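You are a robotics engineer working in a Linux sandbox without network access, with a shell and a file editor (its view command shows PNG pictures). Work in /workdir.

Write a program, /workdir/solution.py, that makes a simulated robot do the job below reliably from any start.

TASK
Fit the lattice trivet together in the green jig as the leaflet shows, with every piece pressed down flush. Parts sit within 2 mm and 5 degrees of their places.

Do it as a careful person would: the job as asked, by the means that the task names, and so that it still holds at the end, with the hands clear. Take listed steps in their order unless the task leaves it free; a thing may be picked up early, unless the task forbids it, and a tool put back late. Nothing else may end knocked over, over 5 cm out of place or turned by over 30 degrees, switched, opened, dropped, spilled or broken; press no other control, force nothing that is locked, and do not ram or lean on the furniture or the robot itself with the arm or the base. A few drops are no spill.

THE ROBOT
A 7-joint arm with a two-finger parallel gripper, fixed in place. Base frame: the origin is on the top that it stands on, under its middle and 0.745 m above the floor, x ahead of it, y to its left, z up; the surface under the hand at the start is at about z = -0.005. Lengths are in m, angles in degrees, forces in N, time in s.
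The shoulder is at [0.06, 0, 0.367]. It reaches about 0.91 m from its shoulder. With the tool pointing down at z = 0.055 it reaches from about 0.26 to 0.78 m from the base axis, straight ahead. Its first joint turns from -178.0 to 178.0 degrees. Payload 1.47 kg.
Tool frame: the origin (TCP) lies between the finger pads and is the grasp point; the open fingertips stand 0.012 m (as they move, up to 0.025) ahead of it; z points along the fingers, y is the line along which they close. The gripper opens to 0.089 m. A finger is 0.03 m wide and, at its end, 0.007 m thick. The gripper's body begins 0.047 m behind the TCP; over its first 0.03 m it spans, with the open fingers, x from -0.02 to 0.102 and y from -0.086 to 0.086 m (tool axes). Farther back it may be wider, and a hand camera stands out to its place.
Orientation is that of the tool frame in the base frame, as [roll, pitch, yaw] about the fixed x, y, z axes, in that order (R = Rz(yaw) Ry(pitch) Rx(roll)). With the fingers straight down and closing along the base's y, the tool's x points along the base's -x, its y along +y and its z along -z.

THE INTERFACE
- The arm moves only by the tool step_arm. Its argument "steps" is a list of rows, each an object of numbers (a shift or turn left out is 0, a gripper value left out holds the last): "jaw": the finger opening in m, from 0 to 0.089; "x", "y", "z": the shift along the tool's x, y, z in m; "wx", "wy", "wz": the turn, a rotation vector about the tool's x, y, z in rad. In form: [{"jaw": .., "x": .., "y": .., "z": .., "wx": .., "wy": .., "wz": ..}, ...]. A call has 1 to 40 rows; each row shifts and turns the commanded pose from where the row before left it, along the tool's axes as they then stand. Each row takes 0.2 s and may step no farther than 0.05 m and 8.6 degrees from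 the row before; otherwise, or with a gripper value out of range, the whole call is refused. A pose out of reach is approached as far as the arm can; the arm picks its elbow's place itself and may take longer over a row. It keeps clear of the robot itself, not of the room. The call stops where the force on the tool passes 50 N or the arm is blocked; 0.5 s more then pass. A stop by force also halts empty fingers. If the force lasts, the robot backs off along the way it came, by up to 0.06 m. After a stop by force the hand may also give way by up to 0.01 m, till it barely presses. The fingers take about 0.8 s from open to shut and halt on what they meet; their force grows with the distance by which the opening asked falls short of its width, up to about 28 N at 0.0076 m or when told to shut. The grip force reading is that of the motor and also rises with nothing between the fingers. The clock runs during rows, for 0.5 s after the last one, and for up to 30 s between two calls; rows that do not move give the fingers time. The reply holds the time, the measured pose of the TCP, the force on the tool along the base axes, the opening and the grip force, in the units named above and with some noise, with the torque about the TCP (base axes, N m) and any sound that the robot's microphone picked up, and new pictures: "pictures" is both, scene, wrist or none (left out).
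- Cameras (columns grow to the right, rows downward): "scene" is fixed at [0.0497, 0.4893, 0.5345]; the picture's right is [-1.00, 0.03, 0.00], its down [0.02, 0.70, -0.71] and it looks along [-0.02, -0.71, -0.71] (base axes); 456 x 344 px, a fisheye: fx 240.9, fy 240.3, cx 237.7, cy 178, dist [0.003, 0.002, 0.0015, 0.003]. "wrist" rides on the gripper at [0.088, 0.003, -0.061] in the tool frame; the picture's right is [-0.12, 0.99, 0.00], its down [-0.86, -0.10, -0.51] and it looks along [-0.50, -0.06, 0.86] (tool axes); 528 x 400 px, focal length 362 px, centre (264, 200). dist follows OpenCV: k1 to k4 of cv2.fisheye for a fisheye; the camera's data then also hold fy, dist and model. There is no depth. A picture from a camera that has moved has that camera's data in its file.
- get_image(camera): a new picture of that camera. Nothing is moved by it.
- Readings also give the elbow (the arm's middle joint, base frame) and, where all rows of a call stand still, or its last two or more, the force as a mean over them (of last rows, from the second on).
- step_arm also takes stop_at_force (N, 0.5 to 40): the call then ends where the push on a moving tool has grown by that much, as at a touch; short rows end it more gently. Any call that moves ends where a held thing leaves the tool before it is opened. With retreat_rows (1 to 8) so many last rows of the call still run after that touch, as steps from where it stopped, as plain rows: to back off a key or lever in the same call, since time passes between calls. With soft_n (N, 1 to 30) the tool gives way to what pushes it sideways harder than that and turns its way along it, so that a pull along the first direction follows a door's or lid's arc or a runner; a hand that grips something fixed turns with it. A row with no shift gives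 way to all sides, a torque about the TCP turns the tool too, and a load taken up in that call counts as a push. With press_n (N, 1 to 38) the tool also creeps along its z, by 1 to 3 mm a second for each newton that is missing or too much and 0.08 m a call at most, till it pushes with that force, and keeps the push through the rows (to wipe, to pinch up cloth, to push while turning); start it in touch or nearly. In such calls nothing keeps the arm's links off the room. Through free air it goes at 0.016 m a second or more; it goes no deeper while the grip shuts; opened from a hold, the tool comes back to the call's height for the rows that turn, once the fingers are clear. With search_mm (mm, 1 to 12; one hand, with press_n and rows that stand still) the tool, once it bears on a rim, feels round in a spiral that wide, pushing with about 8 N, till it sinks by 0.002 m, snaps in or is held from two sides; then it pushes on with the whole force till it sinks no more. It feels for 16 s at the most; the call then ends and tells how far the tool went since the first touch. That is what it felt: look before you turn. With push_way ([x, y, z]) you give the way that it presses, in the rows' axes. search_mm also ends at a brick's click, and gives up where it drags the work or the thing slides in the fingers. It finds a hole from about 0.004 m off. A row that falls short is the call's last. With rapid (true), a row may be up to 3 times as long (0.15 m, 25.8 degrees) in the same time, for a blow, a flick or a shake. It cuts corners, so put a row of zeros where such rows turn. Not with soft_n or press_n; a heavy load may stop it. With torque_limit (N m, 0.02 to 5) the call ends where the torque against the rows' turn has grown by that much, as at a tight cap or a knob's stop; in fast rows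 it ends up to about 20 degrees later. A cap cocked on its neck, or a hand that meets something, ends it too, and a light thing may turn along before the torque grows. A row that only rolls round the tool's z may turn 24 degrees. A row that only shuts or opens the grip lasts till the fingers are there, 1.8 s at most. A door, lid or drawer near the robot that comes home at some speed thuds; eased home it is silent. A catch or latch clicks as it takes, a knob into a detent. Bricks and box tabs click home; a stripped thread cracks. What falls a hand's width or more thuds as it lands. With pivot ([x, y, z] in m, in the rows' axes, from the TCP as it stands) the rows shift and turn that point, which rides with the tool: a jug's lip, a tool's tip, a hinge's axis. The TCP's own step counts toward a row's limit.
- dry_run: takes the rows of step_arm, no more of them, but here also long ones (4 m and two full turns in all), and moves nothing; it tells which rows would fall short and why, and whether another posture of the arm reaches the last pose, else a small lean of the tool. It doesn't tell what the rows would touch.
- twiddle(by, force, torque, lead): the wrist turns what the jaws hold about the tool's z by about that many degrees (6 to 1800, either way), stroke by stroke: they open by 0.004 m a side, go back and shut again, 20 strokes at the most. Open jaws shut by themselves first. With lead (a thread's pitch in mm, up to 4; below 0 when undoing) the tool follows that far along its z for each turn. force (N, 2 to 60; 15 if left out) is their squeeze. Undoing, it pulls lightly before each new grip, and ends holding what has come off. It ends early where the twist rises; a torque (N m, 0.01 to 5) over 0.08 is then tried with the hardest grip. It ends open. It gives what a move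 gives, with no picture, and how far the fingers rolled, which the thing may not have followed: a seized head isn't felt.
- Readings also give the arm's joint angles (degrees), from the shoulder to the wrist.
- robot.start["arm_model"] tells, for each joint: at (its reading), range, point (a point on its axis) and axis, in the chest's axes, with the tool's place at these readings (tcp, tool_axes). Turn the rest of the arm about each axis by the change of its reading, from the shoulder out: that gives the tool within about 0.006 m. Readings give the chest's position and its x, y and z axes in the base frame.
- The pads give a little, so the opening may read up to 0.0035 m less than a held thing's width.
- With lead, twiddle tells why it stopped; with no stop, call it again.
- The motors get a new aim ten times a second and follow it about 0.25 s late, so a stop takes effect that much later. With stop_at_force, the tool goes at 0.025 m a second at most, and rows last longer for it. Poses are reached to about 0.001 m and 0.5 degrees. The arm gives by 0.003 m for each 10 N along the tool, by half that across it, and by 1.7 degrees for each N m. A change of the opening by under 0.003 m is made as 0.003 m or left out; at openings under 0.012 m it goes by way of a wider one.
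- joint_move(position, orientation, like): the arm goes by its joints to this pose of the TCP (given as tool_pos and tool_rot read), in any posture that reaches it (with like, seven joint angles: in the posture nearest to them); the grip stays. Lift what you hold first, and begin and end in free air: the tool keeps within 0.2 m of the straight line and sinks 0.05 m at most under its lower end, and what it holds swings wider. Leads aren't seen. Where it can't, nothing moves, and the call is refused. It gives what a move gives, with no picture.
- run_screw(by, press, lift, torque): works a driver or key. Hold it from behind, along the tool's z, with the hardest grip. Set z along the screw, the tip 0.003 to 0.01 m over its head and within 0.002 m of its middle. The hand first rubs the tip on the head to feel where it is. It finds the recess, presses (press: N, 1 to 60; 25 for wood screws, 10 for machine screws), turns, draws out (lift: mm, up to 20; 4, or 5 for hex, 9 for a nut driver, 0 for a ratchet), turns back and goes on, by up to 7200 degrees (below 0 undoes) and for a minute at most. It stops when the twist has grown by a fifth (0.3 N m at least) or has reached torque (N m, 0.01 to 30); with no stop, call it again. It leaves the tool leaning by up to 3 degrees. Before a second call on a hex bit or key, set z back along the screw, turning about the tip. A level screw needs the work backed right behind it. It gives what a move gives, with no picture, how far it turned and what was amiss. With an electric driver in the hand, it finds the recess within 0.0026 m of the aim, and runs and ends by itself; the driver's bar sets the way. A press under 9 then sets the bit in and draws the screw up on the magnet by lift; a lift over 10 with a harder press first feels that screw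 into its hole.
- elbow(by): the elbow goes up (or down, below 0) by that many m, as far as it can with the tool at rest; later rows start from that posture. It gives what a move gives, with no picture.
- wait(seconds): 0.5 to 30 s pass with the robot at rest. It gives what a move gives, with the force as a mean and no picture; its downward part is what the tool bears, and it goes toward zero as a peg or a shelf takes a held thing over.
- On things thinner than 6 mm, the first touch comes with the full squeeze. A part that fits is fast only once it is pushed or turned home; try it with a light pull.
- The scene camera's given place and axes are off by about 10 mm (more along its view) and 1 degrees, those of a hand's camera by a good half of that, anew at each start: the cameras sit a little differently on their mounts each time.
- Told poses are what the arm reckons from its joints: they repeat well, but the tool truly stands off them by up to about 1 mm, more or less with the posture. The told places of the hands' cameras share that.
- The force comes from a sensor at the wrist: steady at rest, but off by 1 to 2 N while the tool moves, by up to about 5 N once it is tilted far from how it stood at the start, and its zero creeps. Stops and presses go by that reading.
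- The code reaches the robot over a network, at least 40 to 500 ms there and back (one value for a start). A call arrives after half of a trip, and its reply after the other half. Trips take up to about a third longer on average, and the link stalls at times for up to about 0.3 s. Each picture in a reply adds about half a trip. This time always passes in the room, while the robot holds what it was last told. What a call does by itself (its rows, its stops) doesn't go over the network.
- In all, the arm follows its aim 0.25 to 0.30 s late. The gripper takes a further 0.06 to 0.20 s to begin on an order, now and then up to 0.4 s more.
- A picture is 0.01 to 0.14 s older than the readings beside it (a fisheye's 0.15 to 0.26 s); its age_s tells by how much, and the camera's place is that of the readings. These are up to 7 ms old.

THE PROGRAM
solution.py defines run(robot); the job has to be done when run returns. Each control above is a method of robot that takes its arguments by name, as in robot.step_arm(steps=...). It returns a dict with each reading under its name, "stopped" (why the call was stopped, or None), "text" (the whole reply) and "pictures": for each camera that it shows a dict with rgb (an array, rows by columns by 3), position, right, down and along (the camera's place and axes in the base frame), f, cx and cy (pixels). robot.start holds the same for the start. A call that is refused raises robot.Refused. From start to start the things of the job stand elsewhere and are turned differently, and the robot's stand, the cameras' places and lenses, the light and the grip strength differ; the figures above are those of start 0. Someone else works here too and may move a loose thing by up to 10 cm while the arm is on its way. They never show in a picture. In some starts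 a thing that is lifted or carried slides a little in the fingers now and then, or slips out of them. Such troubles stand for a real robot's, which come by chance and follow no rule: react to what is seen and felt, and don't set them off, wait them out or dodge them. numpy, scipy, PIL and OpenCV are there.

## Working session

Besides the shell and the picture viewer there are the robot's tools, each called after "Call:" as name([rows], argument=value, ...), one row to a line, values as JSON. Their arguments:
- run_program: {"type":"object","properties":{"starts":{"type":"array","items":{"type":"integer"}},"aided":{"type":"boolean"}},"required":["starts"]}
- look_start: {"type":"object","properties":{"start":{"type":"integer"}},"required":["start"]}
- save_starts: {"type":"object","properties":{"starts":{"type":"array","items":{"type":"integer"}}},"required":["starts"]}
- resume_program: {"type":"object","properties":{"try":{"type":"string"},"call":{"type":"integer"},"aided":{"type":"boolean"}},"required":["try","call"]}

Start 0 reads:
clock: 0.0
tool_pos: [0.5254, 0.0958, 0.252]
tool_rot: [180.0, 0.0, -180.0]
ft_force: [0.0, 0.0, 0.0]
torque: [0.0, 0.0, 0.0]
width: 0.0888
grip_force: 0.0
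joint angles: [-64.0, 38.4, 85.9, 119.8, -43.3, 64.6, -137.3]
elbow: [0.1881, -0.143, 0.5939]
chest position: [-0.0, 0.0002, 0.3669]
chest axes: [[1.0, 0.0, 0.0], [0.0, 1.0, 0.0], [0.0, 0.0, 1.0]]
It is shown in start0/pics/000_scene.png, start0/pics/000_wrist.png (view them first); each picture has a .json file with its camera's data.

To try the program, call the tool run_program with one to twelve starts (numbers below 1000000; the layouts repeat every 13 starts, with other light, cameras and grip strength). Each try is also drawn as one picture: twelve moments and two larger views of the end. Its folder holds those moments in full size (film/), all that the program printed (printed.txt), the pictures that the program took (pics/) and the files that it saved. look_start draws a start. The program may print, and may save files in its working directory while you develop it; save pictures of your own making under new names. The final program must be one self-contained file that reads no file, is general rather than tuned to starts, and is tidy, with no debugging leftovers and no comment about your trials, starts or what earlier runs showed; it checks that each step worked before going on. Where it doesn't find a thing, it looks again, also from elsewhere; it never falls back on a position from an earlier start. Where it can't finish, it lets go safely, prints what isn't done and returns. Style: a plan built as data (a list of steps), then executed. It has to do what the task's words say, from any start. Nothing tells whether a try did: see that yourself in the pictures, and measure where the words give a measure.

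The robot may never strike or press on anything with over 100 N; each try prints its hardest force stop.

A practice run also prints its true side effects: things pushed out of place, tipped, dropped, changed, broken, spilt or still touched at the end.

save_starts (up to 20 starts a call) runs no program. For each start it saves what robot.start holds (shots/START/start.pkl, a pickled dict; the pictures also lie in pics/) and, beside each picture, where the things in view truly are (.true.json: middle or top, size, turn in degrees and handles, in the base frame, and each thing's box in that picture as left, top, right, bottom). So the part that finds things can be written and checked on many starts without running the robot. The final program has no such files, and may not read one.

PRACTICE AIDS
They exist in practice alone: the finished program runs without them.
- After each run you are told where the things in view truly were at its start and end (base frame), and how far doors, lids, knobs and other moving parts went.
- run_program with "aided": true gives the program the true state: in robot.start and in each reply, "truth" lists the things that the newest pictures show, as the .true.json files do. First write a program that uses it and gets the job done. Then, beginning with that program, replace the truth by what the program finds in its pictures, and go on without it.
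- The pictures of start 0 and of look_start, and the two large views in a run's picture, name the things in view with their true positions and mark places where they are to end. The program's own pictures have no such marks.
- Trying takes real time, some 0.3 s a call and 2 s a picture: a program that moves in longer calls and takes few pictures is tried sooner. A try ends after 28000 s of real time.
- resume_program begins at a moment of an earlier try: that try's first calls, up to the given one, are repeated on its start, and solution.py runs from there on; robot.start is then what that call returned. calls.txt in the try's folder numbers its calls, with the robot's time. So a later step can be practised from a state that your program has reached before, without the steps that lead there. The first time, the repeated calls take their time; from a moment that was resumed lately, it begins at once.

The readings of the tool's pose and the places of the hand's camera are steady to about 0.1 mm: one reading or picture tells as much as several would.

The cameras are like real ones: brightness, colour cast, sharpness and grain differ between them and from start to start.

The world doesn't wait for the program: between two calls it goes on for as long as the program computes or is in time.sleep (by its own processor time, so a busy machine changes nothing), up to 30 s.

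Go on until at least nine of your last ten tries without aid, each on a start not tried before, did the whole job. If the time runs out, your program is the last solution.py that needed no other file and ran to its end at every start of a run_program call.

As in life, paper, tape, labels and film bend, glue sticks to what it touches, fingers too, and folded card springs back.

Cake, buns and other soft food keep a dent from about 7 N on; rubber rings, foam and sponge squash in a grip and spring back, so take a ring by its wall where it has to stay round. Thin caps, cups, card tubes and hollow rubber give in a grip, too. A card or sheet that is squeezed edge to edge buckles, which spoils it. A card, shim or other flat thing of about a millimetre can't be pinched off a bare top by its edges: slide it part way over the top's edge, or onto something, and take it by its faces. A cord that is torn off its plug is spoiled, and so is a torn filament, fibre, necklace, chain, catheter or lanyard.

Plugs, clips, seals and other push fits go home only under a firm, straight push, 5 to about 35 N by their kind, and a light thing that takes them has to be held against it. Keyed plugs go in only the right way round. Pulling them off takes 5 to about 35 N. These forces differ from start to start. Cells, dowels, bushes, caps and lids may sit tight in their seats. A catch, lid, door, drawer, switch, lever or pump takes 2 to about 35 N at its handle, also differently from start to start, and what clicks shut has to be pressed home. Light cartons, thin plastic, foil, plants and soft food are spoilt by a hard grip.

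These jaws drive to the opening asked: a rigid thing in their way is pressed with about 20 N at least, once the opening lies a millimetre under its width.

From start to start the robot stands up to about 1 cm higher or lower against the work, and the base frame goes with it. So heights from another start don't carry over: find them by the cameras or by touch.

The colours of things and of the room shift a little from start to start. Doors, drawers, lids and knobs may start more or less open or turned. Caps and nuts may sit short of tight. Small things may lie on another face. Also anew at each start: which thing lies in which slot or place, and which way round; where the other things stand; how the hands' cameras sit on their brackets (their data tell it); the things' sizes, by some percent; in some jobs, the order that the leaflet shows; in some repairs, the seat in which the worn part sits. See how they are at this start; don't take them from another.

```bash
cd /workdir; ls -laR . | head -50; cat start0/pics/*.json; nproc; free -g; python3 -c "import cv2, numpy, scipy; print(cv2.__version__, numpy.__version__, scipy.__version__)"
```

```text
.:
total 16
drwxr-xr-x  4 agent agent 4096 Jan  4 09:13 .
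drwxr-xr-x 22 root  root  4096 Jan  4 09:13 ..
drwxr-xr-x  2 agent agent 4096 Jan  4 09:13 pics
drwxr-xr-x  3 agent agent 4096 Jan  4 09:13 start0

./pics:
total 8
drwxr-xr-x 2 agent agent 4096 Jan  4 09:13 .
drwxr-xr-x 4 agent agent 4096 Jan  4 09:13 ..

./start0:
total 12
drwxr-xr-x 3 agent agent 4096 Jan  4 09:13 .
drwxr-xr-x 4 agent agent 4096 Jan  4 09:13 ..
drwxr-xr-x 2 agent agent 4096 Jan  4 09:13 pics

./start0/pics:
total 480
drwxr-xr-x 2 agent agent   4096 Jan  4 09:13 .
drwxr-xr-x 3 agent agent   4096 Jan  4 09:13 ..
-rw-r--r-- 1 agent agent    269 Jan  1  1970 000_scene.json
-rw-r--r-- 1 agent agent 228060 Jan  1  1970 000_scene.png
-rw-r--r-- 1 agent agent    200 Jan  1  1970 000_wrist.json
-rw-r--r-- 1 agent agent 243967 Jan  1  1970 000_wrist.png
{"position": [0.0497, 0.4893, 0.5345], "right": [-0.9996, 0.0298, 0.0], "down": [0.021, 0.7048, -0.7091], "along": [-0.0211, -0.7087, -0.7051], "f": 240.9, "cx": 237.7, "cy": 178.0, "fy": 240.3, "dist": [0.003, 0.002, 0.0015, 0.003], "model": "fisheye", "age_s": 0.234}{"position": [0.4379, 0.0975, 0.3127], "right": [0.1199, 0.9928, -0.0033], "down": [0.8552, -0.1016, 0.5083], "along": [0.5043, -0.0638, -0.8611], "f": 362.5, "cx": 264.0, "cy": 200.0, "age_s": 0.024}2
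               total        used        free      shared  buff/cache   available
Mem:               3           0           3           0           0           3
Swap:              0           0           0
4.12.0 2.3.5 1.16.1
```

View /workdir/start0/pics/000_scene.png

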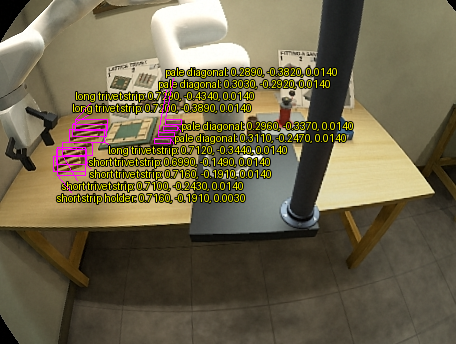

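View /workdir/start0/pics/000_wrist.png

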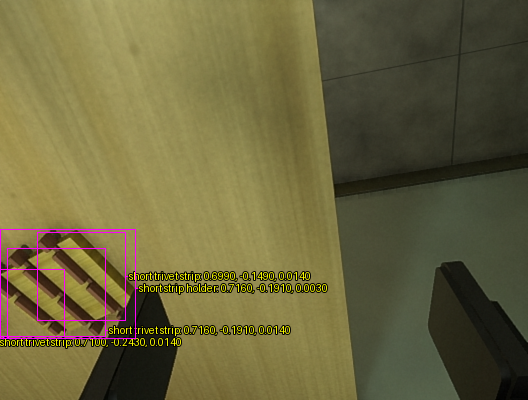

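Call:
save_starts(starts=[0,1,2,3,4,5,6,7,8,9,10,11,12])

```text
shots/0: start.pkl, pics/000_scene.true.json, pics/000_wrist.true.json
shots/1: start.pkl, pics/000_scene.true.json, pics/000_wrist.true.json
shots/2: start.pkl, pics/000_scene.true.json, pics/000_wrist.true.json
shots/3: start.pkl, pics/000_scene.true.json, pics/000_wrist.true.json
shots/4: start.pkl, pics/000_scene.true.json, pics/000_wrist.true.json
shots/5: start.pkl, pics/000_scene.true.json, pics/000_wrist.true.json
shots/6: start.pkl, pics/000_scene.true.json, pics/000_wrist.true.json
shots/7: start.pkl, pics/000_scene.true.json, pics/000_wrist.true.json
shots/8: start.pkl, pics/000_scene.true.json, pics/000_wrist.true.json
shots/9: start.pkl, pics/000_scene.true.json, pics/000_wrist.true.json
shots/10: start.pkl, pics/000_scene.true.json, pics/000_wrist.true.json
shots/11: start.pkl, pics/000_scene.true.json, pics/000_wrist.true.json
shots/12: start.pkl, pics/000_scene.true.json, pics/000_wrist.true.json
```

Call:
look_start(start=0)

```text
clock: 0.0
tool_pos: [0.5254, 0.0958, 0.252]
tool_rot: [180.0, 0.0, -180.0]
ft_force: [0.0, 0.0, 0.0]
torque: [0.0, 0.0, 0.0]
width: 0.0888
grip_force: 0.0
joint angles: [-64.0, 38.4, 85.9, 119.8, -43.3, 64.6, -137.3]
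elbow: [0.1881, -0.143, 0.5939]
chest position: [-0.0, 0.0002, 0.3669]
chest axes: [[1.0, 0.0, 0.0], [0.0, 1.0, 0.0], [0.0, 0.0, 1.0]]
pictures: runs/002_start0/pics/000_scene.png, runs/002_start0/pics/000_wrist.png
```

```bash
cd /workdir; ls -R shots/0 runs; cat shots/0/pics/000_scene.true.json; echo; cat shots/0/pics/000_wrist.true.json; python3 -c "
import pickle
d=pickle.load(open('shots/0/start.pkl','rb'))
for k,v in d.items():
    if k=='pictures':
        for c,p in v.items(): print(c,{a:(b if a!='rgb' else b.shape) for a,b in p.items()})
    else: print(k,v)
"
```

```text
runs:
002_start0

runs/002_start0:
pics

runs/002_start0/pics:
000_scene.json
000_scene.png
000_wrist.json
000_wrist.png

shots/0:
pics
start.pkl

shots/0/pics:
000_scene.json
000_scene.png
000_scene.true.json
000_wrist.json
000_wrist.png
000_wrist.true.json
{"time_s": 0.0, "things": [{"name": "short trivet strip", "centre": [0.699, -0.149, 0.014], "size": [0.142, 0.006, 0.018], "yaw": -158.0, "tilt": 0, "foot_top_z": [0.005, 0.024], "box": [53, 156, 85, 171]}, {"name": "long trivet strip", "centre": [0.712, -0.344, 0.014], "size": [0.179, 0.006, 0.018], "yaw": 11.0, "tilt": 0, "foot_top_z": [0.005, 0.024], "box": [69, 129, 104, 142]}, {"name": "short trivet strip", "centre": [0.716, -0.191, 0.014], "size": [0.142, 0.006, 0.018], "yaw": -158.0, "tilt": 0, "foot_top_z": [0.005, 0.024], "box": [56, 149, 86, 164]}, {"name": "long trivet strip", "centre": [0.72, -0.389, 0.014], "size": [0.179, 0.006, 0.018], "yaw": 11.0, "tilt": 0, "foot_top_z": [0.005, 0.024], "box": [72, 124, 106, 136]}, {"name": "short trivet strip", "centre": [0.71, -0.243, 0.014], "size": [0.142, 0.006, 0.018], "yaw": -157.0, "tilt": 0, "foot_top_z": [0.005, 0.024], "box": [62, 142, 92, 155]}, {"name": "long trivet strip", "centre":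 [0.729, -0.434, 0.014], "size": [0.179, 0.006, 0.018], "yaw": 11.0, "tilt": 0, "foot_top_z": [0.005, 0.024], "box": [75, 119, 107, 130]}, {"name": "pale diagonal", "centre": [0.311, -0.247, 0.014], "size": [0.066, 0.006, 0.018], "yaw": -9.0, "tilt": 0, "foot_top_z": [0.005, 0.024], "box": [154, 138, 170, 143]}, {"name": "pale diagonal", "centre": [0.303, -0.292, 0.014], "size": [0.066, 0.006, 0.018], "yaw": -9.0, "tilt": 0, "foot_top_z": [0.005, 0.024], "box": [158, 132, 174, 136]}, {"name": "pale diagonal", "centre": [0.296, -0.337, 0.014], "size": [0.066, 0.006, 0.018], "yaw": -11.0, "tilt": 0, "foot_top_z": [0.005, 0.024], "box": [163, 126, 177, 130]}, {"name": "pale diagonal", "centre": [0.289, -0.382, 0.014], "size": [0.066, 0.006, 0.018], "yaw": 172.0, "tilt": 0, "foot_top_z": [0.005, 0.024], "box": [165, 119, 181, 124]}, {"name": "short strip holder", "centre": [0.716, -0.191, 0.003], "size": [0.112, 0.138, 0.016], "yaw": -158.0, "tilt": 0, "foot_top_z": [-0.005, 0.011], "box": [57, 147, 85, 175]}]}
{"time_s": 0.0, "things": [{"name": "short trivet strip", "centre": [0.699, -0.149, 0.014], "size": [0.142, 0.006, 0.018], "yaw": -158.0, "tilt": 0, "foot_top_z": [0.005, 0.024], "box": [37, 232, 125, 320]}, {"name": "long trivet strip", "centre": [0.712, -0.344, 0.014], "size": [0.179, 0.006, 0.018], "yaw": 11.0, "tilt": 0, "foot_top_z": [0.005, 0.024]}, {"name": "short trivet strip", "centre": [0.716, -0.191, 0.014], "size": [0.142, 0.006, 0.018], "yaw": -158.0, "tilt": 0, "foot_top_z": [0.005, 0.024], "box": [7, 248, 105, 336]}, {"name": "long trivet strip", "centre": [0.72, -0.389, 0.014], "size": [0.179, 0.006, 0.018], "yaw": 11.0, "tilt": 0, "foot_top_z": [0.005, 0.024]}, {"name": "short trivet strip", "centre": [0.71, -0.243, 0.014], "size": [0.142, 0.006, 0.018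], "yaw": -157.0, "tilt": 0, "foot_top_z": [0.005, 0.024], "box": [0, 269, 64, 336]}, {"name": "long trivet strip", "centre": [0.729, -0.434, 0.014], "size": [0.179, 0.006, 0.018], "yaw": 11.0, "tilt": 0, "foot_top_z": [0.005, 0.024]}, {"name": "pale diagonal", "centre": [0.311, -0.247, 0.014], "size": [0.066, 0.006, 0.018], "yaw": -9.0, "tilt": 0, "foot_top_z": [0.005, 0.024]}, {"name": "pale diagonal", "centre": [0.303, -0.292, 0.014], "size": [0.066, 0.006, 0.018], "yaw": -9.0, "tilt": 0, "foot_top_z": [0.005, 0.024]}, {"name": "pale diagonal", "centre": [0.296, -0.337, 0.014], "size": [0.066, 0.006, 0.018], "yaw": -11.0, "tilt": 0, "foot_top_z": [0.005, 0.024]}, {"name": "pale diagonal", "centre": [0.289, -0.382, 0.014], "size": [0.066, 0.006, 0.018], "yaw": 172.0, "tilt": 0, "foot_top_z": [0.005, 0.024]}, {"name": "short strip holder", "centre": [0.716, -0.191, 0.003], "size": [0.112, 0.138, 0.016], "yaw": -158.0, "tilt": 0, "foot_top_z": [-0.005, 0.011], "box": [0, 229, 135, 338]}]}stopped None
text clock: 0.0
tool_pos: [0.5254, 0.0958, 0.252]
tool_rot: [180.0, 0.0, -180.0]
ft_force: [0.0, 0.0, 0.0]
torque: [0.0, 0.0, 0.0]
width: 0.0888
grip_force: 0.0
joint angles: [-64.0, 38.4, 85.9, 119.8, -43.3, 64.6, -137.3]
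elbow: [0.1881, -0.143, 0.5939]
chest position: [-0.0, 0.0002, 0.3669]
chest axes: [[1.0, 0.0, 0.0], [0.0, 1.0, 0.0], [0.0, 0.0, 1.0]]
clock 0.0
tool_pos [0.5254, 0.0958, 0.252]
tool_rot [180.0, 0.0, -180.0]
ft_force [0.0, 0.0, 0.0]
torque [0.0, 0.0, 0.0]
width 0.0888
grip_force 0.0
joint angles [-64.0, 38.4, 85.9, 119.8, -43.3, 64.6, -137.3]
elbow [0.1881, -0.143, 0.5939]
chest position [-0.0, 0.0002, 0.3669]
chest axes [[1.0, 0.0, 0.0], [0.0, 1.0, 0.0], [0.0, 0.0, 1.0]]
scene {'position': array([0.0497, 0.4893, 0.5345]), 'right': array([-0.9996,  0.0298,  0.    ]), 'down': array([ 0.021 ,  0.7048, -0.7091]), 'along': array([-0.0211, -0.7087, -0.7051]), 'f': 240.9, 'cx': 237.7, 'cy': 178.0, 'fy': 240.3, 'dist': array([0.003 , 0.002 , 0.0015, 0.003 ]), 'model': 'fisheye', 'age_s': 0.234, 'rgb': (344, 456, 3)}
wrist {'position': array([0.4379, 0.0975, 0.3127]), 'right': array([ 0.1199,  0.9928, -0.0033]), 'down': array([ 0.8552, -0.1016,  0.5083]), 'along': array([ 0.5043, -0.0638, -0.8611]), 'f': 362.5, 'cx': 264.0, 'cy': 200.0, 'age_s': 0.024, 'rgb': (400, 528, 3)}
arm_model {'at': [-63.99, 38.38, 85.89, 119.76, -43.25, 64.64, -137.29], 'range': [[-175.0, 175.0], [-116.0, 118.0], [-175.0, 175.0], [-3.0, 181.0], [-175.0, 175.0], [-95.0, 178.0], [-175.0, 175.0]], 'point': [[0.06, 0.0, 0.0], [0.06, 0.0, 0.0], [0.1398, -0.1635, 0.2297], [0.1881, -0.1432, 0.2274], [0.4694, 0.0441, 0.1319], [0.4694, 0.0441, 0.1319], [0.5253, 0.0956, 0.035]], 'axis': [[0.0, 0.0, 1.0], [0.8987, 0.4385, 0.0], [0.2722, -0.558, 0.7839], [-0.2785, 0.7341, 0.6193], [0.6644, 0.6129, -0.4278], [-0.6781, 0.735, -0.0002], [0.0006, 0.0003, -1.0]], 'slides': [False, False, False, False, False, False, False], 'tcp': [0.5254, 0.0957, -0.1148], 'tool_axes': [[-1.0, 0.0003, -0.0006], [0.0003, 1.0, 0.0003], [0.0006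, 0.0003, -1.0]]}
```

```bash
cd /workdir; python3 -c "
import json,pickle
for s in range(13):
    d=pickle.load(open(f'shots/{s}/start.pkl','rb'))
    print(s,d['tool_pos'],d['tool_rot'],d['joint angles'],d['scene']['position'],d['scene']['along'],d['wrist']['f'])
    for t in json.load(open(f'shots/{s}/pics/000_scene.true.json'))['things']:
        print('   ',t['name'],t['centre'],t['size'],t['yaw'],t['tilt'],t['foot_top_z'])
"
python3 -c "
import pickle,numpy as np,cv2
ims=[]
for s in range(12):
    d=pickle.load(open(f'/workdir/shots/{s}/start.pkl','rb'))
    ims.append(d['scene']['rgb'])
m=np.vstack([np.hstack(ims[i*4:i*4+4]) for i in range(3)])
cv2.imwrite('/workdir/pics/m.png',m[:,:,::-1])
cv2.imwrite('/workdir/pics/s0.png',cv2.resize(ims[0][40:200,30:230,::-1],None,fx=6,fy=6,interpolation=cv2.INTER_CUBIC))
"
```

```text
Traceback (most recent call last):
  File "<string>", line 5, in <module>
    print(s,d['tool_pos'],d['tool_rot'],d['joint angles'],d['scene']['position'],d['scene']['along'],d['wrist']['f'])
                                                          ~^^^^^^^^^
KeyError: 'scene'
Traceback (most recent call last):
  File "<string>", line 6, in <module>
    ims.append(d['scene']['rgb'])
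               ~^^^^^^^^^
KeyError: 'scene'
```

View /workdir/pics/m.png

```text
The path /workdir/pics/m.png does not exist. Please provide a valid path.
```

View /workdir/pics/s0.png

```text
The path /workdir/pics/s0.png does not exist. Please provide a valid path.
```

```bash
cd /workdir; python3 -c "
import json,pickle
for s in range(13):
    d=pickle.load(open(f'shots/{s}/start.pkl','rb'));P=d['pictures']
    print(s,d['tool_pos'],d['tool_rot'],d['joint angles'],P['scene']['position'],P['scene']['along'],P['wrist']['f'])
    for t in json.load(open(f'shots/{s}/pics/000_scene.true.json'))['things']:
        print('   ',t['name'],t['centre'],t['size'],t['yaw'],t['tilt'],t['foot_top_z'])
"
python3 -c "
import pickle,numpy as np,cv2
ims=[]
for s in range(12):
    d=pickle.load(open(f'/workdir/shots/{s}/start.pkl','rb'))
    ims.append(d['pictures']['scene']['rgb'])
m=np.vstack([np.hstack(ims[i*4:i*4+4]) for i in range(3)])
cv2.imwrite('/workdir/pics/m.png',m[:,:,::-1])
cv2.imwrite('/workdir/pics/s0.png',cv2.resize(ims[0][40:200,30:230,::-1],None,fx=6,fy=6,interpolation=cv2.INTER_CUBIC))
"
```

```text
0 [0.5254, 0.0958, 0.252] [180.0, 0.0, -180.0] [-64.0, 38.4, 85.9, 119.8, -43.3, 64.6, -137.3] [0.0497 0.4893 0.5345] [-0.0211 -0.7087 -0.7051] 362.5
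    short trivet strip [0.699, -0.149, 0.014] [0.142, 0.006, 0.018] -158.0 0 [0.005, 0.024]
    long trivet strip [0.712, -0.344, 0.014] [0.179, 0.006, 0.018] 11.0 0 [0.005, 0.024]
    short trivet strip [0.716, -0.191, 0.014] [0.142, 0.006, 0.018] -158.0 0 [0.005, 0.024]
    long trivet strip [0.72, -0.389, 0.014] [0.179, 0.006, 0.018] 11.0 0 [0.005, 0.024]
    short trivet strip [0.71, -0.243, 0.014] [0.142, 0.006, 0.018] -157.0 0 [0.005, 0.024]
    long trivet strip [0.729, -0.434, 0.014] [0.179, 0.006, 0.018] 11.0 0 [0.005, 0.024]
    pale diagonal [0.311, -0.247, 0.014] [0.066, 0.006, 0.018] -9.0 0 [0.005, 0.024]
    pale diagonal [0.303, -0.292, 0.014] [0.066, 0.006, 0.018] -9.0 0 [0.005, 0.024]
    pale diagonal [0.296, -0.337, 0.014] [0.066, 0.006, 0.018] -11.0 0 [0.005, 0.024]
    pale diagonal [0.289, -0.382, 0.014] [0.066, 0.006, 0.018] 172.0 0 [0.005, 0.024]
    short strip holder [0.716, -0.191, 0.003] [0.112, 0.138, 0.016] -158.0 0 [-0.005, 0.011]
1 [0.4612, -0.0338, 0.2991] [179.9, -0.1, 180.0] [83.9, 60.0, -109.9, 128.4, 54.7, 85.6, 131.6] [0.0629 0.4962 0.5352] [ 0.8511 -0.2492 -0.4621] 309.2
    short trivet strip [0.649, -0.16, 0.012] [0.143, 0.006, 0.018] 166.0 0 [0.002, 0.021]
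    long trivet strip [0.742, -0.436, 0.012] [0.18, 0.006, 0.018] -33.0 0 [0.002, 0.021]
    short trivet strip [0.638, -0.204, 0.012] [0.143, 0.006, 0.018] 166.0 0 [0.002, 0.021]
    long trivet strip [0.717, -0.474, 0.012] [0.18, 0.006, 0.018] -33.0 0 [0.002, 0.021]
    short trivet strip [0.627, -0.249, 0.012] [0.143, 0.006, 0.018] 166.0 0 [0.002, 0.021]
    long trivet strip [0.692, -0.513, 0.012] [0.18, 0.006, 0.018] -33.0 0 [0.002, 0.021]
    pale diagonal [0.263, -0.15, 0.012] [0.066, 0.006, 0.018] -10.0 0 [0.002, 0.021]
    pale diagonal [0.255, -0.195, 0.012] [0.066, 0.006, 0.018] -10.0 0 [0.002, 0.021]
    pale diagonal [0.247, -0.24, 0.012] [0.066, 0.006, 0.018] -10.0 0 [0.002, 0.021]
    pale diagonal [0.24, -0.286, 0.012] [0.066, 0.006, 0.018] -10.0 0 [0.002, 0.021]
    short strip holder [0.638, -0.204, 0.0] [0.112, 0.139, 0.016] 166.0 0 [-0.008, 0.008]
    diagonal holder [0.251, -0.218, 0.0] [0.086, 0.184, 0.016] 170.0 0 [-0.008, 0.008]
2 [0.2572, -0.3564, 0.2408] [-179.9, 0.1, -180.0] [-63.9, -5.0, 2.8, 137.8, 0.4, 47.1, 118.6] [0.2318 0.4955 0.696 ] [ 0.7794 -0.2978 -0.5512] 365.9
    short trivet strip [0.691, -0.203, 0.014] [0.143, 0.006, 0.018] 180.0 0 [0.005, 0.023]
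    long trivet strip [0.622, -0.462, 0.014] [0.179, 0.006, 0.018] 21.0 0 [0.005, 0.023]
    short trivet strip [0.691, -0.249, 0.014] [0.143, 0.006, 0.018] 180.0 0 [0.005, 0.023]
    long trivet strip [0.638, -0.504, 0.014] [0.179, 0.006, 0.018] 21.0 0 [0.005, 0.023]
    short trivet strip [0.69, -0.294, 0.014] [0.143, 0.006, 0.018] 180.0 0 [0.005, 0.023]
    long trivet strip [0.654, -0.547, 0.014] [0.179, 0.006, 0.018] 21.0 0 [0.005, 0.023]
    pale diagonal [0.163, -0.265, 0.014] [0.066, 0.006, 0.018] 21.0 0 [0.005, 0.023]
    pale diagonal [0.179, -0.308, 0.014] [0.066, 0.006, 0.018] 21.0 0 [0.005, 0.023]
    pale diagonal [0.195, -0.351, 0.014] [0.066, 0.006, 0.018] 21.0 0 [0.005, 0.023]
    pale diagonal [0.211, -0.394, 0.014] [0.066, 0.006, 0.018] 21.0 0 [0.005, 0.023]
    diagonal holder [0.187, -0.33, 0.002] [0.086, 0.183, 0.016] -159.0 0 [-0.006, 0.011]
    leaflet [0.233, -0.612, 0.126] [0.415, 0.19, 0.262] 172.0 0 [-0.006, 0.257]
3 [0.4345, -0.1602, 0.3428] [-180.0, 0.0, -180.0] [-53.6, -14.3, 28.1, 127.4, 7.3, 65.4, 150.6] [0.2315 0.497  0.7005] [ 0.7625 -0.1975 -0.6161] 304.9
    short trivet strip [0.6, -0.118, 0.018] [0.136, 0.006, 0.018] 164.0 0 [0.01, 0.027]
    long trivet strip [0.678, -0.414, 0.018] [0.172, 0.006, 0.018] 6.0 0 [0.01, 0.027]
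    short trivet strip [0.588, -0.16, 0.018] [0.136, 0.006, 0.018] 164.0 0 [0.01, 0.027]
    long trivet strip [0.683, -0.458, 0.018] [0.172, 0.006, 0.018] 6.0 0 [0.01, 0.027]
    short trivet strip [0.576, -0.203, 0.018] [0.136, 0.006, 0.018] 164.0 0 [0.01, 0.027]
    long trivet strip [0.688, -0.502, 0.018] [0.172, 0.006, 0.018] 6.0 0 [0.01, 0.027]
    pale diagonal [0.254, -0.306, 0.018] [0.063, 0.006, 0.018] -47.0 0 [0.01, 0.027]
    pale diagonal [0.222, -0.336, 0.018] [0.063, 0.006, 0.018] -47.0 0 [0.01, 0.027]
    pale diagonal [0.19, -0.367, 0.018] [0.063, 0.006, 0.018] -47.0 0 [0.01, 0.027]
    pale diagonal [0.158, -0.397, 0.018] [0.063, 0.006, 0.018] -47.0 0 [0.01, 0.027]
    short strip holder [0.588, -0.16, 0.008] [0.107, 0.133, 0.016] 164.0 0 [0.0, 0.015]
    diagonal holder [0.206, -0.351, 0.008] [0.082, 0.175, 0.016] 133.0 0 [0.0, 0.015]
4 [0.3249, 0.3852, 0.2438] [-180.0, 0.0, -179.9] [49.9, 5.6, 5.7, 124.9, -0.7, 49.6, -124.0] [0.0572 0.6464 0.5362] [ 0.4731 -0.2409 -0.8475] 366.2
    short trivet strip [0.163, 0.613, 0.017] [0.134, 0.006, 0.017] -76.0 0 [0.009, 0.026]
    long trivet strip [0.406, 0.678, 0.017] [0.169, 0.006, 0.017] 77.0 0 [0.009, 0.026]
    short trivet strip [0.205, 0.623, 0.017] [0.134, 0.006, 0.017] -76.0 0 [0.009, 0.026]
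    long trivet strip [0.448, 0.668, 0.017] [0.169, 0.006, 0.017] 77.0 0 [0.009, 0.026]
    short trivet strip [0.247, 0.633, 0.017] [0.134, 0.006, 0.017] -76.0 0 [0.009, 0.026]
    long trivet strip [0.49, 0.658, 0.017] [0.169, 0.006, 0.017] 77.0 0 [0.009, 0.026]
    pale diagonal [0.188, 0.207, 0.017] [0.062, 0.006, 0.017] 76.0 0 [0.009, 0.026]
    pale diagonal [0.23, 0.197, 0.017] [0.062, 0.006, 0.017] 76.0 0 [0.009, 0.026]
    pale diagonal [0.272, 0.187, 0.017] [0.062, 0.006, 0.017] 76.0 0 [0.009, 0.026]
    pale diagonal [0.314, 0.177, 0.017] [0.062, 0.006, 0.017] 76.0 0 [0.009, 0.026]
    leaflet [0.576, 0.354, 0.122] [0.39, 0.179, 0.246] -96.0 0 [-0.001, 0.245]
    diagonal holder [0.251, 0.192, 0.007] [0.081, 0.173, 0.015] -104.0 0 [-0.001, 0.014]
    short strip holder [0.205, 0.623, 0.007] [0.106, 0.131, 0.015] -76.0 0 [-0.001, 0.014]
    long strip holder [0.448, 0.668, 0.007] [0.125, 0.131, 0.015] -103.0 0 [-0.001, 0.014]
5 [0.4325, 0.0566, 0.3287] [179.8, 0.0, 179.9] [84.5, -45.5, -61.2, 132.0, -39.6, 77.5, -137.3] [ 0.0558 -0.4862  0.5441] [ 0.383   0.9187 -0.096 ] 367.3
    short trivet strip [0.602, -0.087, 0.014] [0.133, 0.006, 0.017] -157.0 0 [0.005, 0.022]
    long trivet strip [0.729, -0.269, 0.014] [0.167, 0.006, 0.017] 3.0 0 [0.005, 0.022]
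    short trivet strip [0.608, -0.132, 0.014] [0.133, 0.006, 0.017] -157.0 0 [0.005, 0.022]
    long trivet strip [0.732, -0.311, 0.014] [0.167, 0.006, 0.017] 3.0 0 [0.005, 0.022]
    short trivet strip [0.635, -0.165, 0.014] [0.133, 0.006, 0.017] -157.0 0 [0.005, 0.022]
    long trivet strip [0.734, -0.354, 0.014] [0.167, 0.006, 0.017] 3.0 0 [0.005, 0.022]
    pale diagonal [0.247, -0.259, 0.014] [0.061, 0.006, 0.017] -4.0 0 [0.005, 0.022]
    pale diagonal [0.244, -0.302, 0.014] [0.061, 0.006, 0.017] -4.0 0 [0.005, 0.022]
    pale diagonal [0.241, -0.344, 0.014] [0.061, 0.006, 0.017] -4.0 0 [0.005, 0.022]
    short strip holder [0.618, -0.126, 0.003] [0.104, 0.129, 0.015] -157.0 0 [-0.004, 0.011]
6 [0.5139, -0.0197, 0.2376] [-180.0, 0.2, 179.9] [97.5, -41.7, -90.6, 124.9, -47.6, 64.2, -148.0] [ 0.0613 -0.5009  0.5317] [ 0.7514 -0.0595 -0.6571] 362.3
    short trivet strip [0.594, -0.237, 0.012] [0.147, 0.006, 0.019] -161.0 0 [0.002, 0.021]
    long trivet strip [0.656, -0.481, 0.012] [0.185, 0.006, 0.019] -9.0 0 [0.002, 0.021]
    short trivet strip [0.609, -0.282, 0.012] [0.147, 0.006, 0.019] -161.0 0 [0.002, 0.021]
    long trivet strip [0.648, -0.528, 0.012] [0.185, 0.006, 0.019] -9.0 0 [0.002, 0.021]
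    short trivet strip [0.625, -0.327, 0.012] [0.147, 0.006, 0.019] -161.0 0 [0.002, 0.021]
    long trivet strip [0.64, -0.575, 0.012] [0.185, 0.006, 0.019] -9.0 0 [0.002, 0.021]
    pale diagonal [0.188, -0.278, 0.012] [0.068, 0.006, 0.019] 171.0 0 [0.002, 0.021]
    pale diagonal [0.182, -0.325, 0.012] [0.068, 0.006, 0.019] -8.0 0 [0.002, 0.021]
    pale diagonal [0.176, -0.372, 0.012] [0.068, 0.006, 0.019] -8.0 0 [0.002, 0.021]
    pale diagonal [0.169, -0.419, 0.012] [0.068, 0.006, 0.019] -8.0 0 [0.002, 0.021]
    short strip holder [0.609, -0.282, 0.0] [0.116, 0.143, 0.017] -161.0 0 [-0.008, 0.008]
7 [0.3662, 0.1393, 0.3037] [180.0, 0.0, 180.0] [61.7, -30.0, -33.8, 144.2, -18.2, 62.6, -139.8] [0.4043 0.486  0.5396] [ 0.2819 -0.9244 -0.2569] 326.3
    short trivet strip [0.572, 0.397, 0.011] [0.13, 0.006, 0.017] -171.0 0 [0.003, 0.019]
    long trivet strip [0.816, 0.203, 0.011] [0.164, 0.006, 0.017] 14.0 0 [0.003, 0.019]
    short trivet strip [0.578, 0.355, 0.011] [0.13, 0.006, 0.017] -171.0 0 [0.003, 0.019]
    long trivet strip [0.826, 0.163, 0.011] [0.164, 0.006, 0.017] 14.0 0 [0.003, 0.019]
    short trivet strip [0.584, 0.314, 0.011] [0.13, 0.006, 0.017] -171.0 0 [0.003, 0.019]
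    long trivet strip [0.837, 0.122, 0.011] [0.164, 0.006, 0.017] 14.0 0 [0.003, 0.019]
    pale diagonal [0.318, 0.121, 0.011] [0.06, 0.006, 0.017] 36.0 0 [0.003, 0.019]
    pale diagonal [0.342, 0.087, 0.011] [0.06, 0.006, 0.017] 36.0 0 [0.003, 0.019]
    pale diagonal [0.367, 0.053, 0.011] [0.06, 0.006, 0.017] 36.0 0 [0.003, 0.019]
    pale diagonal [0.391, 0.019, 0.011] [0.06, 0.006, 0.017] 36.0 0 [0.003, 0.019]
    diagonal holder [0.355, 0.07, 0.001] [0.078, 0.168, 0.015] -144.0 0 [-0.007, 0.008]
    worn sleeve [0.248, -0.13, 0.03] [0.04, 0.04, 0.073] -167.0 0 [-0.007, 0.066]
    short strip holder [0.578, 0.355, 0.001] [0.102, 0.127, 0.015] -171.0 0 [-0.007, 0.008]
8 [0.4205, -0.1473, 0.3135] [180.0, 0.0, 180.0] [-52.8, -16.5, 28.5, 134.2, 8.9, 60.7, 150.3] [0.0601 0.6471 0.695 ] [ 0.6686 -0.1916 -0.7185] 362.3
    short trivet strip [0.731, -0.035, 0.014] [0.137, 0.006, 0.018] 171.0 0 [0.006, 0.023]
    long trivet strip [0.776, -0.272, 0.014] [0.173, 0.006, 0.018] -11.0 0 [0.006, 0.023]
    short trivet strip [0.715, -0.078, 0.014] [0.137, 0.006, 0.018] 171.0 0 [0.006, 0.023]
    long trivet strip [0.767, -0.315, 0.014] [0.173, 0.006, 0.018] -11.0 0 [0.006, 0.023]
    short trivet strip [0.709, -0.121, 0.014] [0.137, 0.006, 0.018] 171.0 0 [0.006, 0.023]
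    long trivet strip [0.758, -0.358, 0.014] [0.173, 0.006, 0.018] -11.0 0 [0.006, 0.023]
    pale diagonal [0.277, -0.113, 0.014] [0.063, 0.006, 0.018] -14.0 0 [0.006, 0.023]
    pale diagonal [0.266, -0.156, 0.014] [0.063, 0.006, 0.018] -14.0 0 [0.006, 0.023]
    pale diagonal [0.256, -0.199, 0.014] [0.063, 0.006, 0.018] -14.0 0 [0.006, 0.023]
    pale diagonal [0.245, -0.242, 0.014] [0.063, 0.006, 0.018] -14.0 0 [0.006, 0.023]
    diagonal holder [0.261, -0.177, 0.004] [0.082, 0.177, 0.016] 166.0 0 [-0.004, 0.012]
    short strip holder [0.715, -0.078, 0.004] [0.108, 0.133, 0.016] 171.0 0 [-0.004, 0.012]
    leaflet [0.455, -0.529, 0.122] [0.399, 0.183, 0.252] -173.0 0 [-0.004, 0.248]
9 [0.3321, -0.1748, 0.3008] [-180.0, 0.0, -179.9] [-54.1, -29.1, 19.6, 147.1, 10.7, 61.0, 137.9] [0.214  0.6387 0.698 ] [-0.397  -0.7493 -0.5301] 361.2
    short trivet strip [0.694, -0.119, 0.014] [0.133, 0.006, 0.017] 168.0 0 [0.006, 0.023]
    long trivet strip [0.699, -0.373, 0.014] [0.167, 0.006, 0.017] -9.0 0 [0.006, 0.023]
    short trivet strip [0.685, -0.161, 0.014] [0.133, 0.006, 0.017] 168.0 0 [0.006, 0.023]
    long trivet strip [0.692, -0.415, 0.014] [0.167, 0.006, 0.017] -9.0 0 [0.006, 0.023]
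    short trivet strip [0.67, -0.202, 0.014] [0.133, 0.006, 0.017] 168.0 0 [0.006, 0.023]
    long trivet strip [0.685, -0.458, 0.014] [0.167, 0.006, 0.017] -9.0 0 [0.006, 0.023]
    pale diagonal [0.247, -0.228, 0.014] [0.061, 0.006, 0.017] -38.0 0 [0.006, 0.023]
    diagonal holder [0.208, -0.279, 0.004] [0.08, 0.171, 0.015] 142.0 0 [-0.004, 0.011]
10 [0.203, -0.3304, 0.2834] [179.9, -0.1, -179.9] [-71.6, -18.2, 4.8, 142.9, 1.8, 55.3, 111.9] [0.4031 0.6417 0.5346] [ 0.203  -0.5475 -0.8118] 361.9
    short trivet strip [0.612, -0.088, 0.016] [0.144, 0.006, 0.018] -150.0 0 [0.007, 0.026]
    long trivet strip [0.764, -0.341, 0.016] [0.18, 0.006, 0.018] -6.0 0 [0.007, 0.026]
    short trivet strip [0.635, -0.129, 0.016] [0.144, 0.006, 0.018] -150.0 0 [0.007, 0.026]
    long trivet strip [0.759, -0.387, 0.016] [0.18, 0.006, 0.018] -6.0 0 [0.007, 0.026]
    short trivet strip [0.658, -0.169, 0.016] [0.144, 0.006, 0.018] -150.0 0 [0.007, 0.026]
    long trivet strip [0.755, -0.433, 0.016] [0.18, 0.006, 0.018] -6.0 0 [0.007, 0.026]
    pale diagonal [0.317, -0.115, 0.016] [0.066, 0.006, 0.018] -4.0 0 [0.007, 0.026]
    pale diagonal [0.314, -0.161, 0.016] [0.066, 0.006, 0.018] -3.0 0 [0.007, 0.026]
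    pale diagonal [0.31, -0.207, 0.016] [0.066, 0.006, 0.018] -4.0 0 [0.007, 0.026]
    pale diagonal [0.307, -0.253, 0.016] [0.066, 0.006, 0.018] -4.0 0 [0.007, 0.026]
    worn sleeve [0.052, -0.276, 0.033] [0.04, 0.04, 0.072] -126.0 0 [-0.003, 0.069]
    diagonal holder [0.312, -0.184, 0.005] [0.086, 0.185, 0.016] 176.0 0 [-0.003, 0.013]
    leaflet [0.386, -0.545, 0.12] [0.389, 0.178, 0.246] 176.0 0 [-0.003, 0.243]
11 [0.3661, -0.296, 0.2646] [-180.0, 0.0, -180.0] [-47.6, -3.9, 3.5, 132.1, 0.3, 51.7, 135.8] [0.3934 0.4864 0.7054] [-0.4385 -0.8981 -0.0341] 320.6
    short trivet strip [0.69, -0.039, 0.015] [0.143, 0.006, 0.018] 161.0 0 [0.006, 0.025]
    long trivet strip [0.732, -0.312, 0.015] [0.18, 0.006, 0.018] 20.0 0 [0.006, 0.025]
    short trivet strip [0.675, -0.083, 0.015] [0.143, 0.006, 0.018] 161.0 0 [0.006, 0.025]
    long trivet strip [0.748, -0.355, 0.015] [0.18, 0.006, 0.018] 20.0 0 [0.006, 0.025]
    short trivet strip [0.652, -0.123, 0.015] [0.143, 0.006, 0.018] 162.0 0 [0.006, 0.025]
    long trivet strip [0.764, -0.398, 0.015] [0.18, 0.006, 0.018] 20.0 0 [0.006, 0.025]
    pale diagonal [0.263, -0.281, 0.015] [0.066, 0.006, 0.018] 7.0 0 [0.006, 0.025]
    pale diagonal [0.269, -0.326, 0.015] [0.066, 0.006, 0.018] 7.0 0 [0.006, 0.025]
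    pale diagonal [0.275, -0.372, 0.015] [0.066, 0.006, 0.018] 7.0 0 [0.006, 0.025]
    pale diagonal [0.28, -0.418, 0.015] [0.066, 0.006, 0.018] 7.0 0 [0.006, 0.025]
    diagonal holder [0.272, -0.349, 0.004] [0.086, 0.184, 0.016] -173.0 0 [-0.004, 0.012]
    leaflet [0.469, -0.549, 0.123] [0.402, 0.184, 0.254] -173.0 0 [-0.004, 0.25]
    worn sleeve [0.059, -0.304, 0.032] [0.04, 0.04, 0.072] -169.0 0 [-0.004, 0.068]
12 [0.3113, -0.4268, 0.2723] [180.0, 0.0, 180.0] [-55.1, 8.2, -4.6, 116.4, 0.8, 55.4, 119.9] [0.0612 0.4907 0.7084] [ 0.7428 -0.6143  0.2663] 334.3
    short trivet strip [0.745, 0.003, 0.013] [0.139, 0.006, 0.018] 162.0 0 [0.004, 0.022]
    long trivet strip [0.743, -0.214, 0.013] [0.174, 0.006, 0.018] 17.0 0 [0.004, 0.022]
    short trivet strip [0.731, -0.039, 0.013] [0.139, 0.006, 0.018] 162.0 0 [0.004, 0.022]
    long trivet strip [0.756, -0.257, 0.013] [0.174, 0.006, 0.018] 17.0 0 [0.004, 0.022]
    short trivet strip [0.717, -0.082, 0.013] [0.139, 0.006, 0.018] 162.0 0 [0.004, 0.022]
    long trivet strip [0.769, -0.299, 0.013] [0.174, 0.006, 0.018] 17.0 0 [0.004, 0.022]
    pale diagonal [0.27, -0.182, 0.013] [0.064, 0.006, 0.018] -9.0 0 [0.004, 0.022]
    pale diagonal [0.263, -0.226, 0.013] [0.064, 0.006, 0.018] -9.0 0 [0.004, 0.022]
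    leaflet [0.45, -0.454, 0.124] [0.41, 0.188, 0.259] -173.0 0 [-0.006, 0.253]
    diagonal holder [0.274, -0.16, 0.002] [0.083, 0.178, 0.016] 171.0 0 [-0.006, 0.01]
```

View /workdir/pics/m.png

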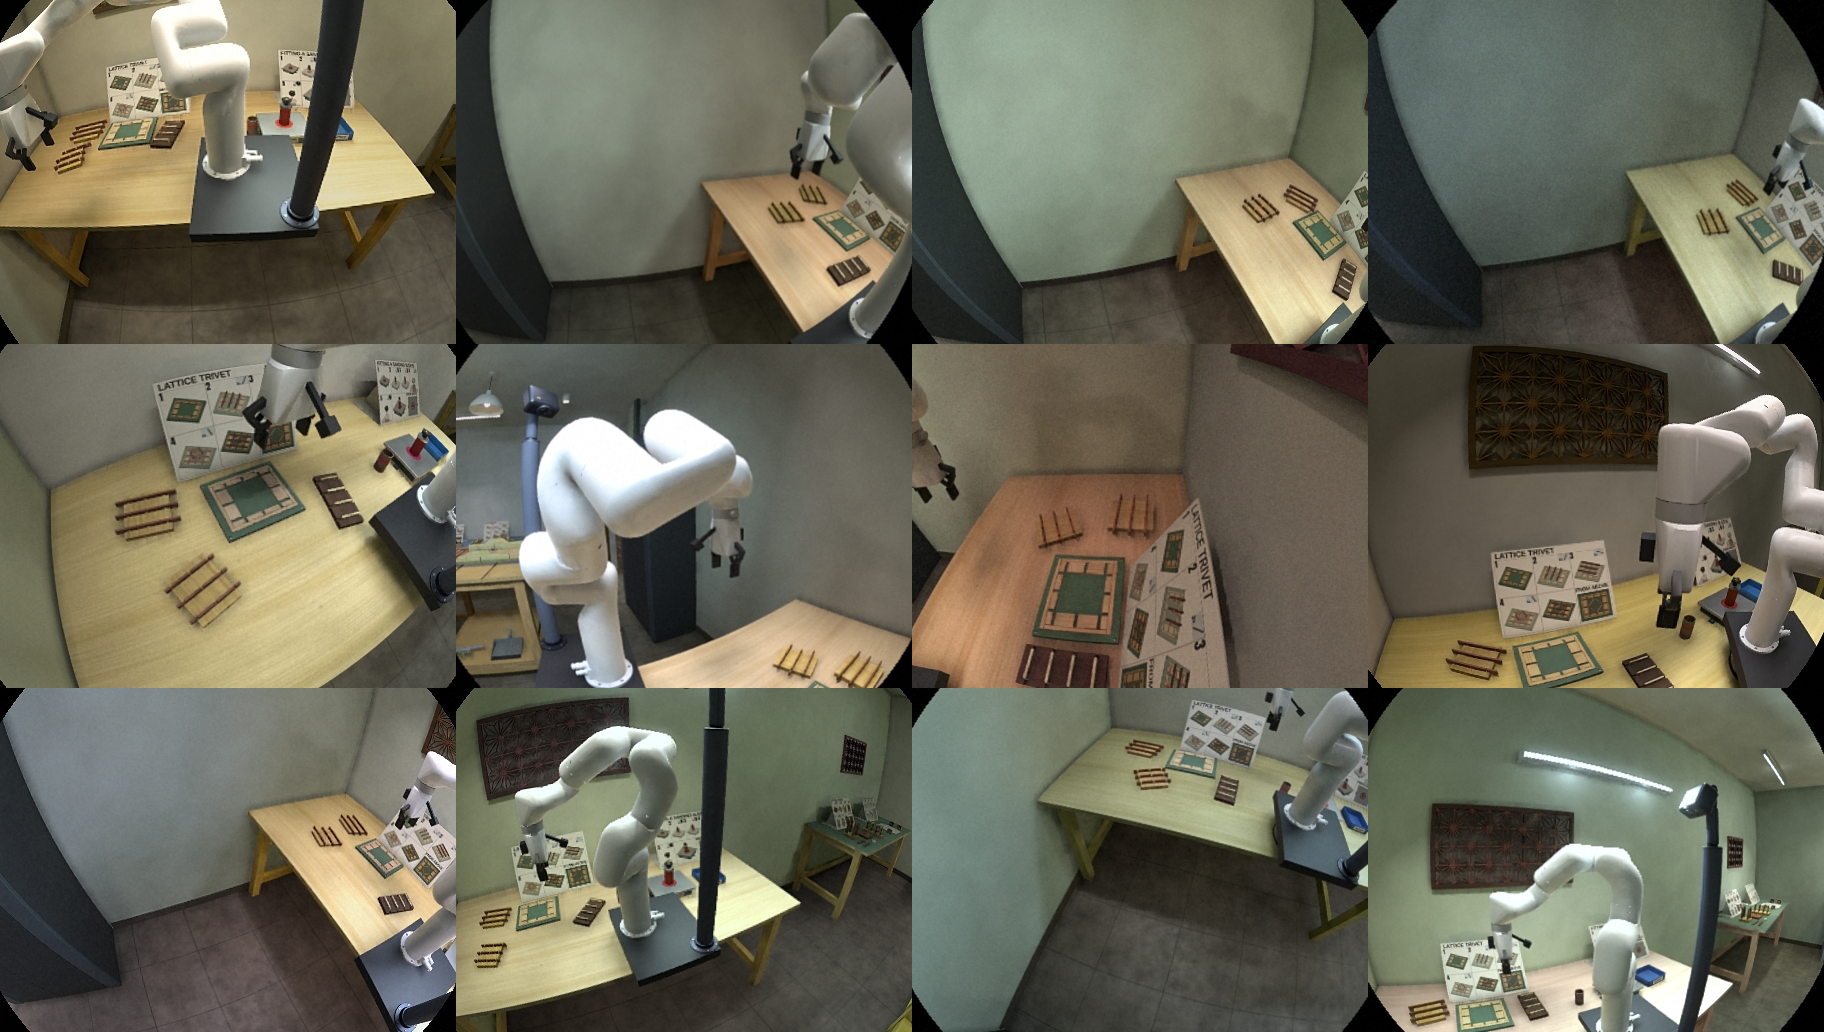

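View /workdir/pics/s0.png

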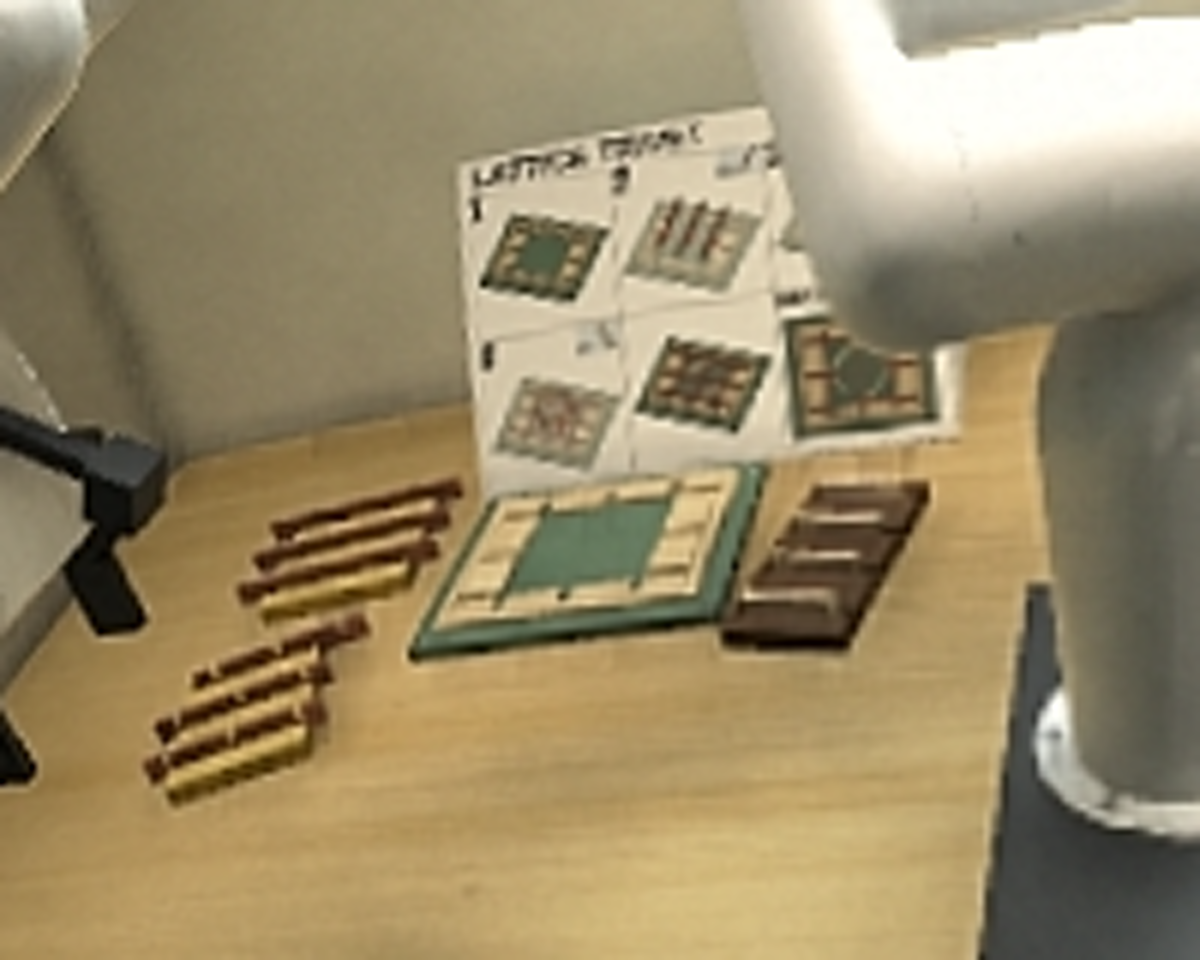

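```bash
mkdir -p /workdir/dev && cd /workdir && cat > dev/base.py <<'EOF'
import numpy as np, cv2, pickle
from scipy.spatial.transform import Rotation as Rot
def pose(r):
    return np.array(r['tool_pos'],float), Rot.from_euler('xyz', r['tool_rot'], degrees=True).as_matrix()
def down(heading, tilt=0.0):
    """fingers down; heading = base direction (deg) of tool -x ; tilt>0 lifts the view"""
    return (Rot.from_euler('z', heading, degrees=True)*Rot.from_euler('y', -tilt, degrees=True)).as_matrix() @ np.diag([-1.,1,-1])
def rows_between(p0,R0,p1,R1,step=0.04,turn=7.5):
    rv=Rot.from_matrix(R0.T@R1).as_rotvec()
    n=max(1,int(np.ceil(max(np.linalg.norm(p1-p0)/step,np.degrees(np.linalg.norm(rv))/turn))))
    out=[];R=R0
    for i in range(n):
        d=R.T@(p1-p0)/n
        out.append(dict(x=d[0],y=d[1],z=d[2],wx=rv[0]/n,wy=rv[1]/n,wz=rv[2]/n))
        R=R@Rot.from_rotvec(rv/n).as_matrix()
    return [{k:float(v) for k,v in o.items()} for o in out]
class Arm:
    def __init__(s,robot):
        s.robot=robot; s.last=robot.start
        p,R=pose(s.last); w=s.last['pictures']['wrist']
        s.cp=R.T@(w['position']-p); s.cR=R.T@np.array([w['right'],w['down'],w['along']]).T
        s.log=[]
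    def go(s,p,R,pictures='none',**kw):
        p=np.array(p,float)
        p0,R0=pose(s.last)
        rows=rows_between(p0,R0,p,R)+[{}]
        s.last=s.robot.step_arm(steps=rows,pictures=pictures,**kw)
        p1,R1=pose(s.last)
        print('go',p.round(4),'err',((p1-p)*1000).round(2),np.degrees(Rot.from_matrix(R.T@R1).as_rotvec()).round(2),s.last['stopped'],s.last['joint angles'],s.last['ft_force'],s.last['clock'])
        if pictures!='none': s.log.append(s.last)
        return s.last
    def look(s,target,heading,tilt,dist):
        R=down(heading,tilt)
        c=np.array(target)-dist*(R@s.cR[:,2])
        return s.go(c-R@s.cp,R,pictures='wrist')
EOF
cat dev/base.py > solution.py; cat >> solution.py <<'EOF'
def run(robot):
    a=Arm(robot)
    print([k for k in dir(robot) if not k.startswith('_')])
    a.look([0.5,-0.3,0],-60,-25,0.42)
    print(a.last['text'])
    a.look([0.48,-0.55,0.12],-90,25,0.40)
    a.look([0.58,-0.57,0.17],-90,25,0.22)
    a.look([0.48,-0.57,0.17],-90,25,0.22)
    a.look([0.38,-0.57,0.17],-90,25,0.22)
    a.look([0.38,-0.52,0.06],-90,15,0.22)
    a.look([0.48,-0.52,0.06],-90,15,0.22)
    a.look([0.58,-0.52,0.06],-90,15,0.22)
    a.look([0.5,-0.33,0],-90,-15,0.25)
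    a.look([0.5,-0.33,0],0,-30,0.25)
    a.look([0.72,-0.39,0],-45,0,0.22)
    a.look([0.72,-0.19,0],-45,0,0.22)
    a.look([0.3,-0.31,0],-45,0,0.22)
    pickle.dump(a.log,open('log.pkl','wb'))
EOF
```

```text
(no output)
```

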